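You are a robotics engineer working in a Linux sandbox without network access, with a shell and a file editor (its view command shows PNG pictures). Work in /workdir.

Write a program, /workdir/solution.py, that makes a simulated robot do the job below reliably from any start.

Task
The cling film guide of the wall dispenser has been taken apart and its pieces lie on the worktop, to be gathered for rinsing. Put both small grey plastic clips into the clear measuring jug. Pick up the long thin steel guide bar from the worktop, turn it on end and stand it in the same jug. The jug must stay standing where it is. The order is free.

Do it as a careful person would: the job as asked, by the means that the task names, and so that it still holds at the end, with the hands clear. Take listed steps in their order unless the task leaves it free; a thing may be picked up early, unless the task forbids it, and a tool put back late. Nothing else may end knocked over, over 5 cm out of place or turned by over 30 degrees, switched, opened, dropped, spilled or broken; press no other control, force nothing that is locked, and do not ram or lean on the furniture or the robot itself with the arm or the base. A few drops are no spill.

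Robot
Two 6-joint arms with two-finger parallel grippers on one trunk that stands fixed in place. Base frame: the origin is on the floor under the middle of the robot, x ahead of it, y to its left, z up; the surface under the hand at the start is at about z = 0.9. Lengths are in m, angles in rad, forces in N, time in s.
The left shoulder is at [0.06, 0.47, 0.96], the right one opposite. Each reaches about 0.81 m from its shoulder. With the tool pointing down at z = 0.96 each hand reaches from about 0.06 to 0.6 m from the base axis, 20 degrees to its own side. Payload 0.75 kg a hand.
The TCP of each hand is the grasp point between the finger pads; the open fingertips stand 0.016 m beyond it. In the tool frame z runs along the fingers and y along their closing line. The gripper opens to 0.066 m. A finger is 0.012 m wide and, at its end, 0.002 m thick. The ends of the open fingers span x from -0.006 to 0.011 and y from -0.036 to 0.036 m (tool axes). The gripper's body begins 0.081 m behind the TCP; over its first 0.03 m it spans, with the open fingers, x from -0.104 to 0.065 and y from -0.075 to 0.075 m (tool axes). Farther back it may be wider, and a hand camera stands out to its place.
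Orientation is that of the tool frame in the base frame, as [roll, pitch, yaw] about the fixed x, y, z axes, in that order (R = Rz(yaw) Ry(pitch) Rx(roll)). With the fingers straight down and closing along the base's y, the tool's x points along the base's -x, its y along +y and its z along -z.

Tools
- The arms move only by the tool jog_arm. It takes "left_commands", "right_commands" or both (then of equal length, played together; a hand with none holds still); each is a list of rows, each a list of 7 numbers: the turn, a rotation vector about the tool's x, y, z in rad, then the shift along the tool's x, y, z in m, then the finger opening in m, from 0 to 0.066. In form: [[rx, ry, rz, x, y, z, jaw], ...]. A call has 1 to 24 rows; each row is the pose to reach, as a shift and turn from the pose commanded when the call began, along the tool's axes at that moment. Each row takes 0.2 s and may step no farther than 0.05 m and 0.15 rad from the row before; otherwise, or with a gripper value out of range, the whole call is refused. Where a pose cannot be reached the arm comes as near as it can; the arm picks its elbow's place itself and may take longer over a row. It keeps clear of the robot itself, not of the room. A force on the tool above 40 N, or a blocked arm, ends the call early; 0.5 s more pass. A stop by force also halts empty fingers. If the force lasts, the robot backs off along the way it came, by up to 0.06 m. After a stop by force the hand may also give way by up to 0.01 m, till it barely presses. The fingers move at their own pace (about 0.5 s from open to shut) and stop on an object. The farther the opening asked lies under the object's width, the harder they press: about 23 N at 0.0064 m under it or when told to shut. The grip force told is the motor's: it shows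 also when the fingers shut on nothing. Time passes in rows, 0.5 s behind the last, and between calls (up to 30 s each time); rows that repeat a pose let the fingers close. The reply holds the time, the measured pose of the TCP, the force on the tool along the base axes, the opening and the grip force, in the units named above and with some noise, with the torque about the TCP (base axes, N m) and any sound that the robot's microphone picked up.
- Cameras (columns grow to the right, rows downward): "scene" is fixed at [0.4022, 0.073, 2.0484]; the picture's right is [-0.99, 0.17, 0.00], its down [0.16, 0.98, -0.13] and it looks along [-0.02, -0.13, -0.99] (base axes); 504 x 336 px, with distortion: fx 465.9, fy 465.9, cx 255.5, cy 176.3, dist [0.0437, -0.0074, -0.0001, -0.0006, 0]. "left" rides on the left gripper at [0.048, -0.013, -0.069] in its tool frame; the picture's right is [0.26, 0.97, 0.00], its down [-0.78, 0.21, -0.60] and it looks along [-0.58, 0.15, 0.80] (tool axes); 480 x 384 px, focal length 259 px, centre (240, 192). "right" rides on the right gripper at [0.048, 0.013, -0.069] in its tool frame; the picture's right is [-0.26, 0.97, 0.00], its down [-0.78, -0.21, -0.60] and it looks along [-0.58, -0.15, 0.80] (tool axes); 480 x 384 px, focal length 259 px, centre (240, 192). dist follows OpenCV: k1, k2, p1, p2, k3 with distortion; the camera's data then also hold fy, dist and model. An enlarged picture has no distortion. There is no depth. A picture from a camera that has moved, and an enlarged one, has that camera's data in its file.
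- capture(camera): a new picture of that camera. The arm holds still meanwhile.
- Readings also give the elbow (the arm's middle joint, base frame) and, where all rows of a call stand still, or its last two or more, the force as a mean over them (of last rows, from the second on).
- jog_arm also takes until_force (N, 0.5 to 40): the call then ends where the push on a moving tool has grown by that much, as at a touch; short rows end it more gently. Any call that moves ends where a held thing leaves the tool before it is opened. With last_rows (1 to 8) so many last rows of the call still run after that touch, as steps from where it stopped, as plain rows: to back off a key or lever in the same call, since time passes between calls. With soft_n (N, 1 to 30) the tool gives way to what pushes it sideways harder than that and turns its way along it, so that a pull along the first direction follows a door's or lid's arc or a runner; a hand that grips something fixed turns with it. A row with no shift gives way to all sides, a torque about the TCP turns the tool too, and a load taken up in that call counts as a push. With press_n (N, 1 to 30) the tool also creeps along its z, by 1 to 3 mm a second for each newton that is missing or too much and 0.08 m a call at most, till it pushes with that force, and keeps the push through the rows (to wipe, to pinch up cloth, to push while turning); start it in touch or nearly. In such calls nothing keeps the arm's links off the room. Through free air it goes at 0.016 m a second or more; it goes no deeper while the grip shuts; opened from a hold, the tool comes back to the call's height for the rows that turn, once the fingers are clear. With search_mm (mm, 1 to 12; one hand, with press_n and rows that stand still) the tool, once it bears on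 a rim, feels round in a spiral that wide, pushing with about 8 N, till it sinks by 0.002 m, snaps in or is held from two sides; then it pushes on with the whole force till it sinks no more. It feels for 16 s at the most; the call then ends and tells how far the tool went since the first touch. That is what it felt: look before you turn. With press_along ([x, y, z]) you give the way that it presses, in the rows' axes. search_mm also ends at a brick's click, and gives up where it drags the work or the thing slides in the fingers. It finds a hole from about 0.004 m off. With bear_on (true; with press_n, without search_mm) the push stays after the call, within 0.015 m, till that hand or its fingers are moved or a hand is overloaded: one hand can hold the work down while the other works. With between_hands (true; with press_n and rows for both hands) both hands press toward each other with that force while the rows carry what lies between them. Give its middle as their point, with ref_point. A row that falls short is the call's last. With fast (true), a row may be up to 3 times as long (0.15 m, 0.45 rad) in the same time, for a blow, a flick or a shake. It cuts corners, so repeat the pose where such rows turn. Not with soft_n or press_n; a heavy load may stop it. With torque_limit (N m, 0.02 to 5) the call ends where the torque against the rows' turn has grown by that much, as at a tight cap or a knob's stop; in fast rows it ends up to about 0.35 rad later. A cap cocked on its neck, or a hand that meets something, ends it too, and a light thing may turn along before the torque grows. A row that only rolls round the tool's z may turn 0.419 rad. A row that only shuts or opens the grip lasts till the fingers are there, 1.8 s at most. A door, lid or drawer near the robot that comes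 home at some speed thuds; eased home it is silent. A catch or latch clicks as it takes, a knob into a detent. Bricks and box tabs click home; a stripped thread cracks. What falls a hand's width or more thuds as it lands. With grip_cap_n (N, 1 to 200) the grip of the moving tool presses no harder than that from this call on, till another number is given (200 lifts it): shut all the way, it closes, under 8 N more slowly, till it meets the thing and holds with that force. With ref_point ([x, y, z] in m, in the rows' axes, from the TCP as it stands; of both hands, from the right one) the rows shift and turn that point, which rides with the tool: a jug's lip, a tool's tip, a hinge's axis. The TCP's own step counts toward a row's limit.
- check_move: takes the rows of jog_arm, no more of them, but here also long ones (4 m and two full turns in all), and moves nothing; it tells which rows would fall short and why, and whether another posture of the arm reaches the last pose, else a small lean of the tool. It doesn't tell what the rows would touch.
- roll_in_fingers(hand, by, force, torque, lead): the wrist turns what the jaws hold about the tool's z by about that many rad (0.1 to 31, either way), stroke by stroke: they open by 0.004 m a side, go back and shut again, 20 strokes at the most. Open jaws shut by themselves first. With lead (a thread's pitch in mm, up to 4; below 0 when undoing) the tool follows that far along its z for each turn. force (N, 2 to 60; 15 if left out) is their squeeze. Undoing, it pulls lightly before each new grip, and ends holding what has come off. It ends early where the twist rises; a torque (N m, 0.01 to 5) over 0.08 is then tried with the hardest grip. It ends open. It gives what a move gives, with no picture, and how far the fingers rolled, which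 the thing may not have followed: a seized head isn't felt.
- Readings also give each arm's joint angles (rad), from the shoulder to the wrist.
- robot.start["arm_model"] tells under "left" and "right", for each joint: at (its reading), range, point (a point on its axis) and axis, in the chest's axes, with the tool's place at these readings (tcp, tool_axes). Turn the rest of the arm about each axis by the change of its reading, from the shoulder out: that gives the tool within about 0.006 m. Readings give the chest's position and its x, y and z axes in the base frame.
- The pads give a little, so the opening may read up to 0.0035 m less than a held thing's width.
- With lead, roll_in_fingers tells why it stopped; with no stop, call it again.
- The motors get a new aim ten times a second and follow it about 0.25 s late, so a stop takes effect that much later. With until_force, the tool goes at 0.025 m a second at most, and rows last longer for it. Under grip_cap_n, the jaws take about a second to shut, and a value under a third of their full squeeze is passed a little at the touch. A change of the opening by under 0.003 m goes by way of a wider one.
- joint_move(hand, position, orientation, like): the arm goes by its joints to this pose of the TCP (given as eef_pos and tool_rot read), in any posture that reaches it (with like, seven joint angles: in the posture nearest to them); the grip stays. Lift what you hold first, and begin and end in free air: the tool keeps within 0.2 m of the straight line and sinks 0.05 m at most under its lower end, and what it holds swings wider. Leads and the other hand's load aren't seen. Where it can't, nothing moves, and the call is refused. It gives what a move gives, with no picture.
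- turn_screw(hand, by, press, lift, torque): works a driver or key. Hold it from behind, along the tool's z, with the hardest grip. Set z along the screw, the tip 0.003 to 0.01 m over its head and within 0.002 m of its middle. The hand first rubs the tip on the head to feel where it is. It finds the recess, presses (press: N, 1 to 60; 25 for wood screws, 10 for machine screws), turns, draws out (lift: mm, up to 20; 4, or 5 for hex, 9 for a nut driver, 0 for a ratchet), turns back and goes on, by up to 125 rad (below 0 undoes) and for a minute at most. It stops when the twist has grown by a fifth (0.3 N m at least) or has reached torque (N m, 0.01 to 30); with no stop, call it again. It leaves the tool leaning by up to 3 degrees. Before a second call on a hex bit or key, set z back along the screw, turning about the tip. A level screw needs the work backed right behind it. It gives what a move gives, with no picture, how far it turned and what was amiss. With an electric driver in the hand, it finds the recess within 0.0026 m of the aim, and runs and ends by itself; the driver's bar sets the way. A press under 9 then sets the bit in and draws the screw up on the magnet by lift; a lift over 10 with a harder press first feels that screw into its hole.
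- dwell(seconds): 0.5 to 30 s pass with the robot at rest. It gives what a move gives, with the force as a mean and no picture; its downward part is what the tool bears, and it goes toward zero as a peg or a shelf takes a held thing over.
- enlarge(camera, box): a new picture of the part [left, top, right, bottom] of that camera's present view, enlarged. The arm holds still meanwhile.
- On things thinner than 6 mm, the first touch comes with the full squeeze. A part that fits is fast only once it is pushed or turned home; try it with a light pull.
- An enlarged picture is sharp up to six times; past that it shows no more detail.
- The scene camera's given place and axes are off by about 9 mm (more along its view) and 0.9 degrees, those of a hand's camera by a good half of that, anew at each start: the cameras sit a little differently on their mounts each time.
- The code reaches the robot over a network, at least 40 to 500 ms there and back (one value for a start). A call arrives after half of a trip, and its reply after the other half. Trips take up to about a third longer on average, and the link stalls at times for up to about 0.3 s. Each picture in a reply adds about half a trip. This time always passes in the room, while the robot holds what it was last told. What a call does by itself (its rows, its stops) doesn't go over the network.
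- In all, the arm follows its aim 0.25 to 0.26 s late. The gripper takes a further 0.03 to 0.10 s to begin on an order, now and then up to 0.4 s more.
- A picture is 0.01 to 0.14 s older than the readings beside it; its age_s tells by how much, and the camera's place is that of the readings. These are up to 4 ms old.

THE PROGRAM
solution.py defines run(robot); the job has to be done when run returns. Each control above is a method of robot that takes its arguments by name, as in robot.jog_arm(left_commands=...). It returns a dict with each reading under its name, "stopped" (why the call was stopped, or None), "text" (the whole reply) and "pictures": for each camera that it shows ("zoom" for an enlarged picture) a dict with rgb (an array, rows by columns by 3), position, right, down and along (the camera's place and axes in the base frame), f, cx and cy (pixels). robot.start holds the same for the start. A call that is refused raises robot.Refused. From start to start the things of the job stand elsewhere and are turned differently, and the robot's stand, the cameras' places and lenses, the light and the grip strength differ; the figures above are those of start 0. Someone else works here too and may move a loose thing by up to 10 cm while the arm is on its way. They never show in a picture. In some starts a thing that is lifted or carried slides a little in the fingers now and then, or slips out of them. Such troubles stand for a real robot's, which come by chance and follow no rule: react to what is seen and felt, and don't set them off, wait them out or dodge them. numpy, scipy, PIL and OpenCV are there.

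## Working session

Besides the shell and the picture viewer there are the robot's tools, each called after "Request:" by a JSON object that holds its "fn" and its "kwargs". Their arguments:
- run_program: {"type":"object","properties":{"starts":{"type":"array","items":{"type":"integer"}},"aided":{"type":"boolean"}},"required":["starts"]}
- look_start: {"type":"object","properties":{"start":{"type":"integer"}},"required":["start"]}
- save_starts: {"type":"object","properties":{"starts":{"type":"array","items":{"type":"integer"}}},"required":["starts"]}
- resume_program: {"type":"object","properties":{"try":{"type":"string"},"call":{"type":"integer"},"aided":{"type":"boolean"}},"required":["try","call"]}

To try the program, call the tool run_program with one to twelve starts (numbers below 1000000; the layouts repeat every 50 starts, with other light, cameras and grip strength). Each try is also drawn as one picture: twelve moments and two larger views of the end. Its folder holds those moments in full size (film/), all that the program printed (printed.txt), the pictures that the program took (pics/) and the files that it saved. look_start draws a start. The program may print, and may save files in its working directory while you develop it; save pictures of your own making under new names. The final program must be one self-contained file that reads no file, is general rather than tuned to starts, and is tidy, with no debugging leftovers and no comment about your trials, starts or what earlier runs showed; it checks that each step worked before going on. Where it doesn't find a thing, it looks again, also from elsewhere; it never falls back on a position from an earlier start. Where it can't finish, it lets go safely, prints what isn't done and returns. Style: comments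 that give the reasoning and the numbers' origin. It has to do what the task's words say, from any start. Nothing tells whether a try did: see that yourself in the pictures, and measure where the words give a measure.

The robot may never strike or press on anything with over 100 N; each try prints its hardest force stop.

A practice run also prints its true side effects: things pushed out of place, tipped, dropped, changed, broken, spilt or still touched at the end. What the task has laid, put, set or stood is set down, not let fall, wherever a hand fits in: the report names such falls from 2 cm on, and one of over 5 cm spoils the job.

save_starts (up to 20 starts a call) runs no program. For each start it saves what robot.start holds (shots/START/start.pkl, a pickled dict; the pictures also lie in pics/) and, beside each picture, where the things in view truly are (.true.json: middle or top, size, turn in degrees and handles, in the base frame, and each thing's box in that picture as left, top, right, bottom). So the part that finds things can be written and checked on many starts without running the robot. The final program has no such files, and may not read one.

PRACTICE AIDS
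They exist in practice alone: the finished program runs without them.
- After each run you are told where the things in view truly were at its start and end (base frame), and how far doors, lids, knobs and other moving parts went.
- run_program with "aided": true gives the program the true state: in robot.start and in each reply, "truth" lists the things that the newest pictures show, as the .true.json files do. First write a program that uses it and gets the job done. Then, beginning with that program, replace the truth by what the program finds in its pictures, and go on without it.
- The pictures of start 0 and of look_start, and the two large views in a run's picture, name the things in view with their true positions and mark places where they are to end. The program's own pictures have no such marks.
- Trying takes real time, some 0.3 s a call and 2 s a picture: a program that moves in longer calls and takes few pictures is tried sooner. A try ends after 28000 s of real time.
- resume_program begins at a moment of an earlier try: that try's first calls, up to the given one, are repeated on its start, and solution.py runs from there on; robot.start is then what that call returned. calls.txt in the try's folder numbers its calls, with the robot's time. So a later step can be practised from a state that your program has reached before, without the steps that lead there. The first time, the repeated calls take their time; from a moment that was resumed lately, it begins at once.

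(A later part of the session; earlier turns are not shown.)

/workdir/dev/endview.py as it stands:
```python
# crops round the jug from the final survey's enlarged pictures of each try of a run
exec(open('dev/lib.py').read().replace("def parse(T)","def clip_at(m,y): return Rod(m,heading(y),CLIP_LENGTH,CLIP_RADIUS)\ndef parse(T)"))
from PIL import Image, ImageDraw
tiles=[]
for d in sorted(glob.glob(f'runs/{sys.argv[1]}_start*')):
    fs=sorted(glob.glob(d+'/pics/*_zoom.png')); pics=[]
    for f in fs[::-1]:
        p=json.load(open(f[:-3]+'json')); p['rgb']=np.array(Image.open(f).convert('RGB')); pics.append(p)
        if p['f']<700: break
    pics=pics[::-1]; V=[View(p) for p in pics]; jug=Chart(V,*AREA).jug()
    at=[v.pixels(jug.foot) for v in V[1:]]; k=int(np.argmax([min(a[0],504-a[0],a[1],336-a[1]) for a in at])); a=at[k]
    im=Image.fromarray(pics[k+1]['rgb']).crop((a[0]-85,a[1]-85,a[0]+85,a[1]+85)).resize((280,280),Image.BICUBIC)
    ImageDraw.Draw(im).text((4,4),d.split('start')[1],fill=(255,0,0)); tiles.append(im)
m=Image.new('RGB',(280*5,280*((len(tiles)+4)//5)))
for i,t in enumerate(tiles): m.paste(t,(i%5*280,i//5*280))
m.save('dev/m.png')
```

Request:
{"fn": "run_program", "kwargs": {"starts": [1050,1051,1052,1053,1054,1055,1056,1057,1058,1059]}}

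```text
start 1050: the program ran to its end; ended at 259 s after 212 calls; force stops 0; side effects: none; picture: runs/037_start1050/film.png
truly, at the start (base frame, m): film clip middle [0.494, 0.096, 0.907], turned -101.0 degrees; measuring jug middle [0.598, -0.062, 0.972], turned 81.0 degrees; film clip middle [0.292, -0.159, 0.907], turned -48.0 degrees; guide bar middle [0.403, -0.115, 0.907], turned -83.0 degrees; lid middle [0.64, 0.45, 0.959], turned -84.0 degrees; food box middle [0.64, 0.45, 0.93], turned -84.0 degrees; cherry tomato middle [0.644, -0.341, 0.922], turned -10.0 degrees; cherry tomato middle [0.66, -0.368, 0.922], turned -90.0 degrees; cereal bowl middle [0.66, -0.35, 0.934], turned -90.0 degrees
truly, at the end (base frame, m): film clip middle [0.604, -0.051, 0.91], turned 3.0 degrees; measuring jug middle [0.597, -0.062, 0.972], turned 81.0 degrees; guide bar middle [0.54, -0.091, 1.058], turned -166.0 degrees; cherry tomato middle [0.644, -0.341, 0.922], turned -10.0 degrees; cherry tomato middle [0.66, -0.368, 0.922], turned -90.0 degrees; cereal bowl middle [0.66, -0.35, 0.934], turned -90.0 degrees
truly, parts that move: film clip's sprung half turns from -6 (shut) to 28 (open) degrees: -6 at the start, -6 to -6 on the way, -6 at the end; film clip's sprung half turns from -6 (shut) to 28 (open) degrees: -6 at the start, -6 to -6 on the way, -6 at the end; film clip's sprung half turns from -6 (shut) to 28 (open) degrees: -6 at the start, -6.1 to -6 on the way, -6.1 at the end; film clip's sprung half turns from -6 (shut) to 28 (open) degrees: -6.1 at the start, -6.1 to -6.1 on the way, -6.1 at the end; film clip's sprung half turns from -6 (shut) to 28 (open) degrees: -6.1 at the start, -6.1 to -6.1 on the way, -6.1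 at the end; film clip's sprung half turns from -6 (shut) to 28 (open) degrees: -6.1 at the start, -6.1 to -6.1 on the way, -6.1 at the end; film clip's sprung half turns from -6 (shut) to 28 (open) degrees: -6.1 at the start, -6.1 to -6.1 on the way, -6.1 at the end; film clip's sprung half turns from -6 (shut) to 28 (open) degrees: -6.1 at the start, -6.1 to -6.1 on the way, -6.1 at the end
setback: the hand and the scene camera disagree about a clip's place
setback: the right hand does not find the thing where it lay
done: both clips and the bar are in the jug

start 1051: the program ran to its end; ended at 212 s after 183 calls; force stops 0; side effects: none; picture: runs/037_start1051/film.png
truly, at the start (base frame, m): film clip middle [0.311, 0.051, 0.907], turned 33.0 degrees; measuring jug middle [0.5, -0.174, 0.972], turned -34.0 degrees; film clip middle [0.289, -0.215, 0.907], turned 165.0 degrees; guide bar middle [0.453, -0.015, 0.907], turned 3.0 degrees; lid middle [0.59, 0.4, 0.959], turned -84.0 degrees; film clip's sprung half middle [0.291, -0.206, 0.908], turned to -6.0 degrees (shut -6.0, open 28.0); food box middle [0.59, 0.4, 0.93], turned -84.0 degrees; cherry tomato middle [0.594, -0.391, 0.922], turned -10.0 degrees; cereal bowl middle [0.61, -0.4, 0.934], turned -90.0 degrees; cherry tomato middle [0.61, -0.418, 0.922], turned -90.0 degrees; cherry tomato middle [0.626, -0.391, 0.922], turned -50.0 degrees; tomato middle [0.63, -0.61, 0.931], turned -90.0 degrees; side plate middle [0.62, -0.62, 0.91], turned -70.0 degrees; sponge middle [0.62, 0.66, 0.916]
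truly, at the end (base frame, m): film clip middle [0.475, -0.171, 0.912], turned 12.0 degrees; measuring jug middle [0.5, -0.174, 0.972], turned -33.0 degrees; guide bar middle [0.473, -0.221, 1.059], turned 67.0 degrees; lid middle [0.59, 0.4, 0.959], turned -84.0 degrees; food box middle [0.59, 0.4, 0.93], turned -84.0 degrees; cherry tomato middle [0.594, -0.391, 0.922], turned -10.0 degrees; cereal bowl middle [0.61, -0.4, 0.934], turned -90.0 degrees; cherry tomato middle [0.61, -0.418, 0.922], turned -90.0 degrees; cherry tomato middle [0.626, -0.391, 0.922], turned -50.0 degrees; tomato middle [0.63, -0.61, 0.931], turned -90.0 degrees; film clip's sprung half middle [0.473, -0.163, 0.908], turned to -6.0 degrees (shut -6.0, open 28.0); side plate middle [0.62, -0.62, 0.91], turned -70.0 degrees; sponge middle [0.62, 0.66, 0.916]
truly, parts that move: film clip's sprung half turns from -6 (shut) to 28 (open) degrees: -6 at the start, -6 to -6 on the way, -6 at the end; film clip's sprung half turns from -6 (shut) to 28 (open) degrees: -6 at the start, -6 to -6 on the way, -6 at the end; film clip's sprung half turns from -6 (shut) to 28 (open) degrees: -6 at the start, -6 to -6 on the way, -6 at the end; film clip's sprung half turns from -6 (shut) to 28 (open) degrees: -6 at the start, -6 to -6 on the way, -6 at the end; film clip's sprung half turns from -6 (shut) to 28 (open) degrees: -6 at the start, -6 to -6 on the way, -6 at the end; film clip's sprung half turns from -6 (shut) to 28 (open) degrees: -6 at the start, -6.1 to -6 on the way, -6.1 at the end; film clip's sprung half turns from -6 (shut) to 28 (open) degrees: -6.1 at the start, -6.1 to -6.1 on the way, -6.1 at the end; film clip's sprung half turns from -6 (shut) to 28 (open) degrees: -6.1 at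 the start, -6.1 to -6.1 on the way, -6.1 at the end
setback: the right hand does not find the thing where it lay
done: both clips and the bar are in the jug

start 1052: the program ran to its end; ended at 234 s after 184 calls; force stops 0; side effects: none; picture: runs/037_start1052/film.png
truly, at the start (base frame, m): film clip middle [0.324, 0.171, 0.907], turned 7.0 degrees; measuring jug middle [0.599, 0.047, 0.972], turned 41.0 degrees; film clip middle [0.321, 0.057, 0.907], turned 112.0 degrees; guide bar middle [0.368, -0.09, 0.907], turned 97.0 degrees; lid middle [0.64, 0.5, 0.959], turned -84.0 degrees; film clip's sprung half middle [0.325, 0.162, 0.908], turned to -6.0 degrees (shut -6.0, open 28.0); food box middle [0.64, 0.5, 0.93], turned -84.0 degrees; bread roll middle [0.64, 0.32, 0.923]; tomato middle [0.68, -0.51, 0.931], turned -90.0 degrees; side plate middle [0.67, -0.52, 0.91], turned -70.0 degrees
truly, at the end (base frame, m): film clip middle [0.564, 0.061, 0.909], turned 44.0 degrees; measuring jug middle [0.599, 0.047, 0.972], turned 41.0 degrees; film clip middle [0.622, 0.035, 0.912], turned 129.0 degrees; guide bar middle [0.532, 0.058, 1.065], turned 164.0 degrees; lid middle [0.64, 0.5, 0.959], turned -84.0 degrees; food box middle [0.64, 0.5, 0.93], turned -84.0 degrees; bread roll middle [0.64, 0.32, 0.923]; tomato middle [0.68, -0.51, 0.931], turned -90.0 degrees; side plate middle [0.67, -0.52, 0.91], turned -70.0 degrees
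truly, parts that move: film clip's sprung half turns from -6 (shut) to 28 (open) degrees: -6 at the start, -6 to -6 on the way, -6 at the end; film clip's sprung half turns from -6 (shut) to 28 (open) degrees: -6 at the start, -6 to -6 on the way, -6 at the end; film clip's sprung half turns from -6 (shut) to 28 (open) degrees: -6 at the start, -6 to -6 on the way, -6 at the end; top left kitchen unit drawer slides from 0 (shut) to 575 (open) mm: 0 at the start, 0 to 0 on the way, 0 at the end; film clip's sprung half turns from -6 (shut) to 28 (open) degrees: -6.1 at the start, -6.1 to -6.1 on the way, -6.1 at the end; film clip's sprung half turns from -6 (shut) to 28 (open) degrees: -6.1 at the start, -6.1 to -6.1 on the way, -6.1 at the end; film clip's sprung half turns from -6 (shut) to 28 (open) degrees: -6.1 at the start, -6.1 to -6.1 on the way, -6.1 at the end; film clip's sprung half turns from -6 (shut) to 28 (open) degrees: -6.1 at the start, -6.1 to -6.1 on the way, -6.1 at the end
setback: the hand and the scene camera disagree about a clip's place
done: both clips and the bar are in the jug

start 1053: the program ran to its end; ended at 245 s after 174 calls; force stops 0; side effects: none; picture: runs/037_start1053/film.png
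truly, at the start (base frame, m): film clip middle [0.278, -0.008, 0.907], turned -16.0 degrees; measuring jug middle [0.532, 0.104, 0.972], turned -102.0 degrees; guide bar middle [0.396, 0.017, 0.907], turned 83.0 degrees; lid middle [0.59, 0.5, 0.959], turned -84.0 degrees; food box middle [0.59, 0.5, 0.93], turned -84.0 degrees; film clip's sprung half middle [0.248, -0.196, 0.908], turned to -6.0 degrees (shut -6.0, open 28.0); bread roll middle [0.59, 0.32, 0.923]; tomato middle [0.63, -0.51, 0.931], turned -90.0 degrees; side plate middle [0.62, -0.52, 0.91], turned -70.0 degrees; cherry tomato middle [0.594, -0.291, 0.922], turned -10.0 degrees; cherry tomato middle [0.61, -0.318, 0.922], turned -90.0 degrees; cereal bowl middle [0.61, -0.3, 0.934], turned -90.0 degrees; cherry tomato middle [0.626, -0.291, 0.922], turned -50.0 degrees
truly, at the end (base frame, m): film clip middle [0.518, 0.114, 0.91], turned -68.0 degrees; measuring jug middle [0.531, 0.104, 0.972], turned -102.0 degrees; film clip middle [0.526, 0.089, 0.91], turned 176.0 degrees; guide bar middle [0.48, 0.135, 1.058], turned 166.0 degrees; tomato middle [0.63, -0.51, 0.931], turned -90.0 degrees; bread roll middle [0.59, 0.32, 0.923]; side plate middle [0.62, -0.52, 0.91], turned -70.0 degrees; cherry tomato middle [0.594, -0.291, 0.922], turned -10.0 degrees; cherry tomato middle [0.61, -0.318, 0.922], turned -90.0 degrees; cereal bowl middle [0.61, -0.3, 0.934], turned -90.0 degrees; cherry tomato middle [0.626, -0.291, 0.922], turned -50.0 degrees
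truly, parts that move: film clip's sprung half turns from -6 (shut) to 28 (open) degrees: -6 at the start, -6 to -6 on the way, -6 at the end; film clip's sprung half turns from -6 (shut) to 28 (open) degrees: -6 at the start, -6 to -6 on the way, -6 at the end; film clip's sprung half turns from -6 (shut) to 28 (open) degrees: -6 at the start, -6 to -6 on the way, -6 at the end; top right kitchen unit drawer slides from 0 (shut) to 575 (open) mm: 0 at the start, 0 to 0 on the way, 0 at the end; second right kitchen unit drawer slides from 0 (shut) to 575 (open) mm: 0 at the start, 0 to 0 on the way, 0 at the end; film clip's sprung half turns from -6 (shut) to 28 (open) degrees: -6.1 at the start, -6.1 to -6.1 on the way, -6.1 at the end; film clip's sprung half turns from -6 (shut) to 28 (open) degrees: -6.1 at the start, -6.1 to -6.1 on the way, -6.1 at the end; film clip's sprung half turns from -6 (shut) to 28 (open) degrees: -6.1 at the start, -6.1 to -6.1 on the way, -6.1 at the end
done: both clips and the bar are in the jug

start 1054: the program ran to its end; ended at 243 s after 204 calls; force stops 0; side effects: none; picture: runs/037_start1054/film.png
truly, at the start (base frame, m): film clip middle [0.236, 0.082, 0.907], turned -102.0 degrees; measuring jug middle [0.541, 0.041, 0.972], turned -83.0 degrees; film clip middle [0.238, 0.032, 0.907], turned -74.0 degrees; guide bar middle [0.375, -0.103, 0.907], turned 72.0 degrees; lid middle [0.59, 0.5, 0.959], turned -84.0 degrees; food box middle [0.59, 0.5, 0.93], turned -84.0 degrees; bread roll middle [0.59, 0.32, 0.923]; tomato middle [0.63, -0.51, 0.931], turned -90.0 degrees; side plate middle [0.62, -0.52, 0.91], turned -70.0 degrees; cherry tomato middle [0.594, -0.291, 0.922], turned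 -10.0 degrees; cherry tomato middle [0.61, -0.318, 0.922], turned -90.0 degrees; cereal bowl middle [0.61, -0.3, 0.934], turned -90.0 degrees; top left kitchen unit drawer middle [0.521, 0.495, 0.777], slid to 0.0 (shut 0.0, open 0.575); cherry tomato middle [0.626, -0.291, 0.922], turned -50.0 degrees
truly, at the end (base frame, m): film clip middle [0.569, 0.049, 0.912], turned 101.0 degrees; measuring jug middle [0.541, 0.042, 0.972], turned -83.0 degrees; film clip middle [0.541, 0.045, 0.912], turned 114.0 degrees; guide bar middle [0.514, 0.006, 1.059], turned 68.0 degrees; lid middle [0.59, 0.5, 0.959], turned -84.0 degrees; food box middle [0.59, 0.5, 0.93], turned -84.0 degrees; bread roll middle [0.59, 0.32, 0.923]; tomato middle [0.63, -0.51, 0.931], turned -90.0 degrees; side plate middle [0.62, -0.52, 0.91], turned -70.0 degrees; cherry tomato middle [0.594, -0.291, 0.922], turned -10.0 degrees; cherry tomato middle [0.61, -0.318, 0.922], turned -90.0 degrees; cereal bowl middle [0.61, -0.3, 0.934], turned -90.0 degrees; top left kitchen unit drawer middle [0.521, 0.495, 0.777], slid to 0.0 (shut 0.0, open 0.575)
truly, parts that move: top left kitchen unit drawer slides from 0 (shut) to 575 (open) mm: 0 at the start, 0 to 0 on the way, 0 at the end; film clip's sprung half turns from -6 (shut) to 28 (open) degrees: -6 at the start, -6 to -6 on the way, -6 at the end; film clip's sprung half turns from -6 (shut) to 28 (open) degrees: -6 at the start, -6 to -6 on the way, -6 at the end; top right kitchen unit drawer slides from 0 (shut) to 575 (open) mm: 0 at the start, 0 to 0 on the way, 0 at the end; film clip's sprung half turns from -6 (shut) to 28 (open) degrees: -6 at the start, -6 to -6 on the way, -6 at the end; film clip's sprung half turns from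 -6 (shut) to 28 (open) degrees: -6 at the start, -6 to -6 on the way, -6 at the end; second right kitchen unit drawer slides from 0 (shut) to 575 (open) mm: 0 at the start, 0 to 0 on the way, 0 at the end; film clip's sprung half turns from -6 (shut) to 28 (open) degrees: -6.1 at the start, -6.1 to -6.1 on the way, -6.1 at the end
setback: the left hand does not find the thing where it lay
setback: the hand and the scene camera disagree about a clip's place
done: both clips and the bar are in the jug

start 1055: the program ran to its end; ended at 208 s after 131 calls; force stops 0; side effects: none; picture: runs/037_start1055/film.png
truly, at the start (base frame, m): film clip middle [0.244, -0.107, 0.907], turned 15.0 degrees; measuring jug middle [0.52, -0.193, 0.972], turned -18.0 degrees; film clip middle [0.307, -0.206, 0.907], turned -85.0 degrees; guide bar middle [0.422, 0.009, 0.907], turned -2.0 degrees; lid middle [0.59, 0.4, 0.959], turned -84.0 degrees; film clip's sprung half middle [0.298, -0.207, 0.908], turned to -6.0 degrees (shut -6.0, open 28.0); food box middle [0.59, 0.4, 0.93], turned -84.0 degrees; cherry tomato middle [0.594, -0.391, 0.922], turned -10.0 degrees; cereal bowl middle [0.61, -0.4, 0.934], turned -90.0 degrees; cherry tomato middle [0.61, -0.418, 0.922], turned -90.0 degrees; cherry tomato middle [0.626, -0.391, 0.922], turned -50.0 degrees; tomato middle [0.63, -0.61, 0.931], turned -90.0 degrees; side plate middle [0.62, -0.62, 0.91], turned -70.0 degrees; film clip's sprung half middle [0.246, -0.116, 0.908], turned to -6.0 degrees (shut -6.0, open 28.0); sponge middle [0.62, 0.66, 0.916]
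truly, at the end (base frame, m): film clip middle [0.505, -0.223, 0.91], turned -37.0 degrees; measuring jug middle [0.519, -0.195, 0.972], turned -18.0 degrees; film clip middle [0.498, -0.194, 0.91], turned 22.0 degrees; guide bar middle [0.472, -0.237, 1.058], turned 51.0 degrees; lid middle [0.59, 0.4, 0.959], turned -84.0 degrees; food box middle [0.59, 0.4, 0.93], turned -84.0 degrees; cherry tomato middle [0.594, -0.391, 0.922], turned -10.0 degrees; cereal bowl middle [0.61, -0.4, 0.934], turned -90.0 degrees; cherry tomato middle [0.61, -0.418, 0.922], turned -90.0 degrees; film clip's sprung half middle [0.511, -0.215, 0.912], turned to -6.0 degrees (shut -6.0, open 28.0); cherry tomato middle [0.626, -0.391, 0.922], turned -50.0 degrees; film clip's sprung half middle [0.494, -0.185, 0.912], turned to -6.0 degrees (shut -6.0, open 28.0); tomato middle [0.63, -0.61, 0.931], turned -90.0 degrees; side plate middle [0.62, -0.62, 0.91], turned -70.0 degrees; sponge middle [0.62, 0.66, 0.916]
truly, parts that move: film clip's sprung half turns from -6 (shut) to 28 (open) degrees: -6 at the start, -6 to -6 on the way, -6 at the end; film clip's sprung half turns from -6 (shut) to 28 (open) degrees: -6 at the start, -6 to -6 on the way, -6 at the end; top right kitchen unit drawer slides from 0 (shut) to 575 (open) mm: 0 at the start, 0 to 0 on the way, 0 at the end; second right kitchen unit drawer slides from 0 (shut) to 575 (open) mm: 0 at the start, 0 to 0 on the way, 0 at the end; film clip's sprung half turns from -6 (shut) to 28 (open) degrees: -6.1 at the start, -6.1 to -6.1 on the way, -6.1 at the end; film clip's sprung half turns from -6 (shut) to 28 (open) degrees: -6.1 at the start, -6.1 to -6.1 on the way, -6.1 at the end; film clip's sprung half turns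 from -6 (shut) to 28 (open) degrees: -6.1 at the start, -6.1 to -6.1 on the way, -6.1 at the end; film clip's sprung half turns from -6 (shut) to 28 (open) degrees: -6.1 at the start, -6.1 to -6.1 on the way, -6.1 at the end
done: both clips and the bar are in the jug

start 1056: the program ran to its end; ended at 235 s after 175 calls; force stops 0; side effects: none; picture: runs/037_start1056/film.png
truly, at the start (base frame, m): film clip middle [0.267, -0.055, 0.907], turned 120.0 degrees; measuring jug middle [0.553, -0.003, 0.972], turned 154.0 degrees; film clip middle [0.253, -0.118, 0.907], turned -4.0 degrees; guide bar middle [0.407, -0.234, 0.907], turned -83.0 degrees; lid middle [0.59, 0.35, 0.959], turned -84.0 degrees; cherry tomato middle [0.594, -0.441, 0.922], turned -10.0 degrees; cereal bowl middle [0.61, -0.45, 0.934], turned -90.0 degrees; cherry tomato middle [0.61, -0.468, 0.922], turned -90.0 degrees; food box middle [0.59, 0.35, 0.93], turned -84.0 degrees; cherry tomato middle [0.626, -0.441, 0.922], turned -50.0 degrees; sponge middle [0.62, 0.61, 0.916]; film clip's sprung half middle [0.252, -0.127, 0.908], turned to -6.0 degrees (shut -6.0, open 28.0); tomato middle [0.63, -0.66, 0.931], turned -90.0 degrees
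truly, at the end (base frame, m): measuring jug middle [0.553, -0.003, 0.972], turned 154.0 degrees; guide bar middle [0.545, -0.062, 1.058], turned 68.0 degrees; lid middle [0.59, 0.35, 0.959], turned -84.0 degrees; cherry tomato middle [0.594, -0.441, 0.922], turned -10.0 degrees; cereal bowl middle [0.61, -0.45, 0.934], turned -90.0 degrees; food box middle [0.59, 0.35, 0.93], turned -84.0 degrees; cherry tomato middle [0.61, -0.468, 0.922], turned -90.0 degrees; cherry tomato middle [0.626, -0.441, 0.922], turned -50.0 degrees; sponge middle [0.62, 0.61, 0.916]; tomato middle [0.63, -0.66, 0.931], turned -90.0 degrees
truly, parts that move: film clip's sprung half turns from -6 (shut) to 28 (open) degrees: -6 at the start, -6 to -6 on the way, -6 at the end; film clip's sprung half turns from -6 (shut) to 28 (open) degrees: -6 at the start, -6 to -6 on the way, -6 at the end; film clip's sprung half turns from -6 (shut) to 28 (open) degrees: -6 at the start, -6 to -6 on the way, -6 at the end; top right kitchen unit drawer slides from 0 (shut) to 575 (open) mm: 0 at the start, 0 to 0 on the way, 0 at the end; film clip's sprung half turns from -6 (shut) to 28 (open) degrees: -6 at the start, -6 to -6 on the way, -6 at the end; film clip's sprung half turns from -6 (shut) to 28 (open) degrees: -6 at the start, -6 to -6 on the way, -6 at the end; second right kitchen unit drawer slides from 0 (shut) to 575 (open) mm: 0 at the start, 0 to 0 on the way, 0 at the end; film clip's sprung half turns from -6 (shut) to 28 (open) degrees: -6.1 at the start, -6.1 to -6.1 on the way, -6.1 at the end
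setback: the right hand does not find the thing where it lay
done: both clips and the bar are in the jug

start 1057: the program ran to its end; ended at 281 s after 183 calls; force stops 0; side effects: none; picture: runs/037_start1057/film.png
truly, at the start (base frame, m): film clip middle [0.309, 0.192, 0.907], turned -17.0 degrees; measuring jug middle [0.536, -0.077, 0.972], turned 116.0 degrees; guide bar middle [0.42, -0.004, 0.907], turned 90.0 degrees; lid middle [0.59, 0.45, 0.959], turned -84.0 degrees; food box middle [0.59, 0.45, 0.93], turned -84.0 degrees; film clip's sprung half middle [0.307, 0.183, 0.908], turned to -6.0 degrees (shut -6.0, open 28.0); cherry tomato middle [0.594, -0.341, 0.922], turned -10.0 degrees; cherry tomato middle [0.61, -0.368, 0.922], turned -90.0 degrees; cereal bowl middle [0.61, -0.35, 0.934], turned -90.0 degrees; tomato middle [0.63, -0.56, 0.931], turned -90.0 degrees; film clip's sprung half middle [0.274, -0.143, 0.908], turned to -6.0 degrees (shut -6.0, open 28.0); side plate middle [0.62, -0.57, 0.91], turned -70.0 degrees; bread roll middle [0.59, 0.27, 0.923]; cherry tomato middle [0.626, -0.341, 0.922], turned -50.0 degrees; top left kitchen unit drawer middle [0.521, 0.445, 0.777], slid to 0.0 (shut 0.0, open 0.575)
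truly, at the end (base frame, m): measuring jug middle [0.536, -0.077, 0.972], turned 116.0 degrees; film clip middle [0.533, -0.123, 0.911], turned -51.0 degrees; guide bar middle [0.512, -0.041, 1.06], turned 125.0 degrees; lid middle [0.59, 0.45, 0.959], turned -84.0 degrees; food box middle [0.59, 0.45, 0.93], turned -84.0 degrees; cherry tomato middle [0.594, -0.341, 0.922], turned -10.0 degrees; cherry tomato middle [0.61, -0.368, 0.922], turned -90.0 degrees; cereal bowl middle [0.61, -0.35, 0.934], turned -90.0 degrees; tomato middle [0.63, -0.56, 0.931], turned -90.0 degrees; side plate middle [0.62, -0.57, 0.91], turned -70.0 degrees; cherry tomato middle [0.626, -0.341, 0.922], turned -50.0 degrees; bread roll middle [0.59, 0.27, 0.923]; top left kitchen unit drawer middle [0.521, 0.445, 0.777], slid to 0.0 (shut 0.0, open 0.575)
truly, parts that move: film clip's sprung half turns from -6 (shut) to 28 (open) degrees: -6 at the start, -6 to -6 on the way, -6 at the end; film clip's sprung half turns from -6 (shut) to 28 (open) degrees: -6 at the start, -6 to -6 on the way, -6 at the end; top left kitchen unit drawer slides from 0 (shut) to 575 (open) mm: 0 at the start, 0 to 0 on the way, 0 at the end; top right kitchen unit drawer slides from 0 (shut) to 575 (open) mm: 0 at the start, 0 to 0 on the way, 0 at the end; second right kitchen unit drawer slides from 0 (shut) to 575 (open) mm: 0 at the start, 0 to 0 on the way, 0 at the end; film clip's sprung half turns from -6 (shut) to 28 (open) degrees: -6.1 at the start, -6.1 to -6.1 on the way, -6.1 at the end; film clip's sprung half turns from -6 (shut) to 28 (open) degrees: -6.1 at the start, -6.1 to -6.1 on the way, -6.1 at the end; film clip's sprung half turns from -6 (shut) to 28 (open) degrees: -6.1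 at the start, -6.1 to -6.1 on the way, -6.1 at the end
done: both clips and the bar are in the jug

start 1058: the program ran to its end; ended at 209 s after 186 calls; force stops 0; side effects: none; picture: runs/037_start1058/film.png
truly, at the start (base frame, m): film clip middle [0.366, -0.118, 0.907], turned -136.0 degrees; measuring jug middle [0.544, -0.171, 0.972], turned -129.0 degrees; film clip middle [0.359, -0.279, 0.907], turned -105.0 degrees; guide bar middle [0.266, -0.099, 0.907], turned 94.0 degrees; film clip's sprung half middle [0.35, -0.277, 0.908], turned to -6.0 degrees (shut -6.0, open 28.0); lid middle [0.59, 0.4, 0.959], turned -84.0 degrees; film clip's sprung half middle [0.359, -0.111, 0.908], turned to -6.0 degrees (shut -6.0, open 28.0); food box middle [0.59, 0.4, 0.93], turned -84.0 degrees; cherry tomato middle [0.594, -0.391, 0.922], turned -10.0 degrees; cereal bowl middle [0.61, -0.4, 0.934], turned -90.0 degrees; sponge middle [0.62, 0.66, 0.916]
truly, at the end (base frame, m): measuring jug middle [0.544, -0.17, 0.972], turned -129.0 degrees; film clip middle [0.531, -0.184, 0.919], turned -151.0 degrees; guide bar middle [0.5, -0.178, 1.059], turned 13.0 degrees; lid middle [0.59, 0.4, 0.959], turned -84.0 degrees; food box middle [0.59, 0.4, 0.93], turned -84.0 degrees; cherry tomato middle [0.594, -0.391, 0.922], turned -10.0 degrees; cereal bowl middle [0.61, -0.4, 0.934], turned -90.0 degrees; cherry tomato middle [0.61, -0.419, 0.922], turned -90.0 degrees; cherry tomato middle [0.626, -0.391, 0.922], turned -50.0 degrees; tomato middle [0.63, -0.61, 0.931], turned -90.0 degrees; side plate middle [0.62, -0.62, 0.91], turned -70.0 degrees; sponge middle [0.62, 0.66, 0.916]
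truly, parts that move: film clip's sprung half turns from -6 (shut) to 28 (open) degrees: -6 at the start, -6 to -6 on the way, -6 at the end; film clip's sprung half turns from -6 (shut) to 28 (open) degrees: -6 at the start, -6 to -6 on the way, -6 at the end; film clip's sprung half turns from -6 (shut) to 28 (open) degrees: -6.1 at the start, -6.1 to -6.1 on the way, -6.1 at the end; film clip's sprung half turns from -6 (shut) to 28 (open) degrees: -6.1 at the start, -6.1 to -6.1 on the way, -6.1 at the end; film clip's sprung half turns from -6 (shut) to 28 (open) degrees: -6.1 at the start, -6.1 to -6.1 on the way, -6.1 at the end; film clip's sprung half turns from -6 (shut) to 28 (open) degrees: -6.1 at the start, -6.1 to -6.1 on the way, -6.1 at the end; dispenser lid turns from 0 (shut) to 102 (open) degrees: 101.7 at the start, 101.7 to 101.7 on the way, 101.7 at the end; film clip's sprung half turns from -6 (shut) to 28 (open) degrees: -6.1 at the start, -6.1 to -6.1 on the way, -6.1 at the end
setback: the hand and the scene camera disagree about a clip's place
done: both clips and the bar are in the jug

start 1059: the program ran to its end; ended at 201 s after 166 calls; force stops 0; side effects: none; picture: runs/037_start1059/film.png
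truly, at the start (base frame, m): measuring jug middle [0.524, -0.046, 0.972], turned 54.0 degrees; film clip middle [0.27, -0.083, 0.907], turned -10.0 degrees; guide bar middle [0.341, -0.045, 0.907], turned -90.0 degrees; lid middle [0.59, 0.5, 0.959], turned -84.0 degrees; food box middle [0.59, 0.5, 0.93], turned -84.0 degrees; bread roll middle [0.59, 0.32, 0.923]; tomato middle [0.63, -0.51, 0.931], turned -90.0 degrees; side plate middle [0.62, -0.52, 0.91], turned -70.0 degrees; cherry tomato middle [0.594, -0.291, 0.922], turned -10.0 degrees; cherry tomato middle [0.61, -0.318, 0.922], turned -90.0 degrees; cereal bowl middle [0.61, -0.3, 0.934], turned -90.0 degrees; top left kitchen unit drawer middle [0.521, 0.495, 0.777], slid to 0.0 (shut 0.0, open 0.575); cherry tomato middle [0.626, -0.291, 0.922], turned -50.0 degrees
truly, at the end (base frame, m): film clip middle [0.529, -0.058, 0.91], turned -67.0 degrees; measuring jug middle [0.524, -0.046, 0.972], turned 54.0 degrees; guide bar middle [0.486, -0.009, 1.058], turned -61.0 degrees; lid middle [0.59, 0.5, 0.959], turned -84.0 degrees; food box middle [0.59, 0.5, 0.93], turned -84.0 degrees; tomato middle [0.63, -0.51, 0.931], turned -90.0 degrees; side plate middle [0.62, -0.52, 0.91], turned -70.0 degrees; bread roll middle [0.59, 0.32, 0.923]; cherry tomato middle [0.594, -0.291, 0.922], turned -10.0 degrees; cherry tomato middle [0.61, -0.318, 0.922], turned -90.0 degrees; cereal bowl middle [0.61, -0.3, 0.934], turned -90.0 degrees; cherry tomato middle [0.626, -0.291, 0.922], turned -50.0 degrees; top left kitchen unit drawer middle [0.521, 0.495, 0.777], slid to 0.0 (shut 0.0, open 0.575)
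truly, parts that move: top left kitchen unit drawer slides from 0 (shut) to 575 (open) mm: 0 at the start, 0 to 0 on the way, 0 at the end; film clip's sprung half turns from -6 (shut) to 28 (open) degrees: -6 at the start, -6 to -6 on the way, -6 at the end; film clip's sprung half turns from -6 (shut) to 28 (open) degrees: -6 at the start, -6 to -6 on the way, -6 at the end; top right kitchen unit drawer slides from 0 (shut) to 575 (open) mm: 0 at the start, 0 to 0 on the way, 0 at the end; second right kitchen unit drawer slides from 0 (shut) to 575 (open) mm: 0 at the start, 0 to 0 on the way, 0 at the end; film clip's sprung half turns from -6 (shut) to 28 (open) degrees: -6 at the start, -6.1 to -6 on the way, -6.1 at the end; film clip's sprung half turns from -6 (shut) to 28 (open) degrees: -6 at the start, -6 to -6 on the way, -6 at the end; film clip's sprung half turns from -6 (shut) to 28 (open) degrees: -6.1 at the start, -6.1 to -6.1 on the way, -6.1 at the end
setback: the right hand does not find the thing where it lay
done: both clips and the bar are in the jug
```

```bash
cd /workdir && python dev/endview.py 037
```

```text
(no output)
```

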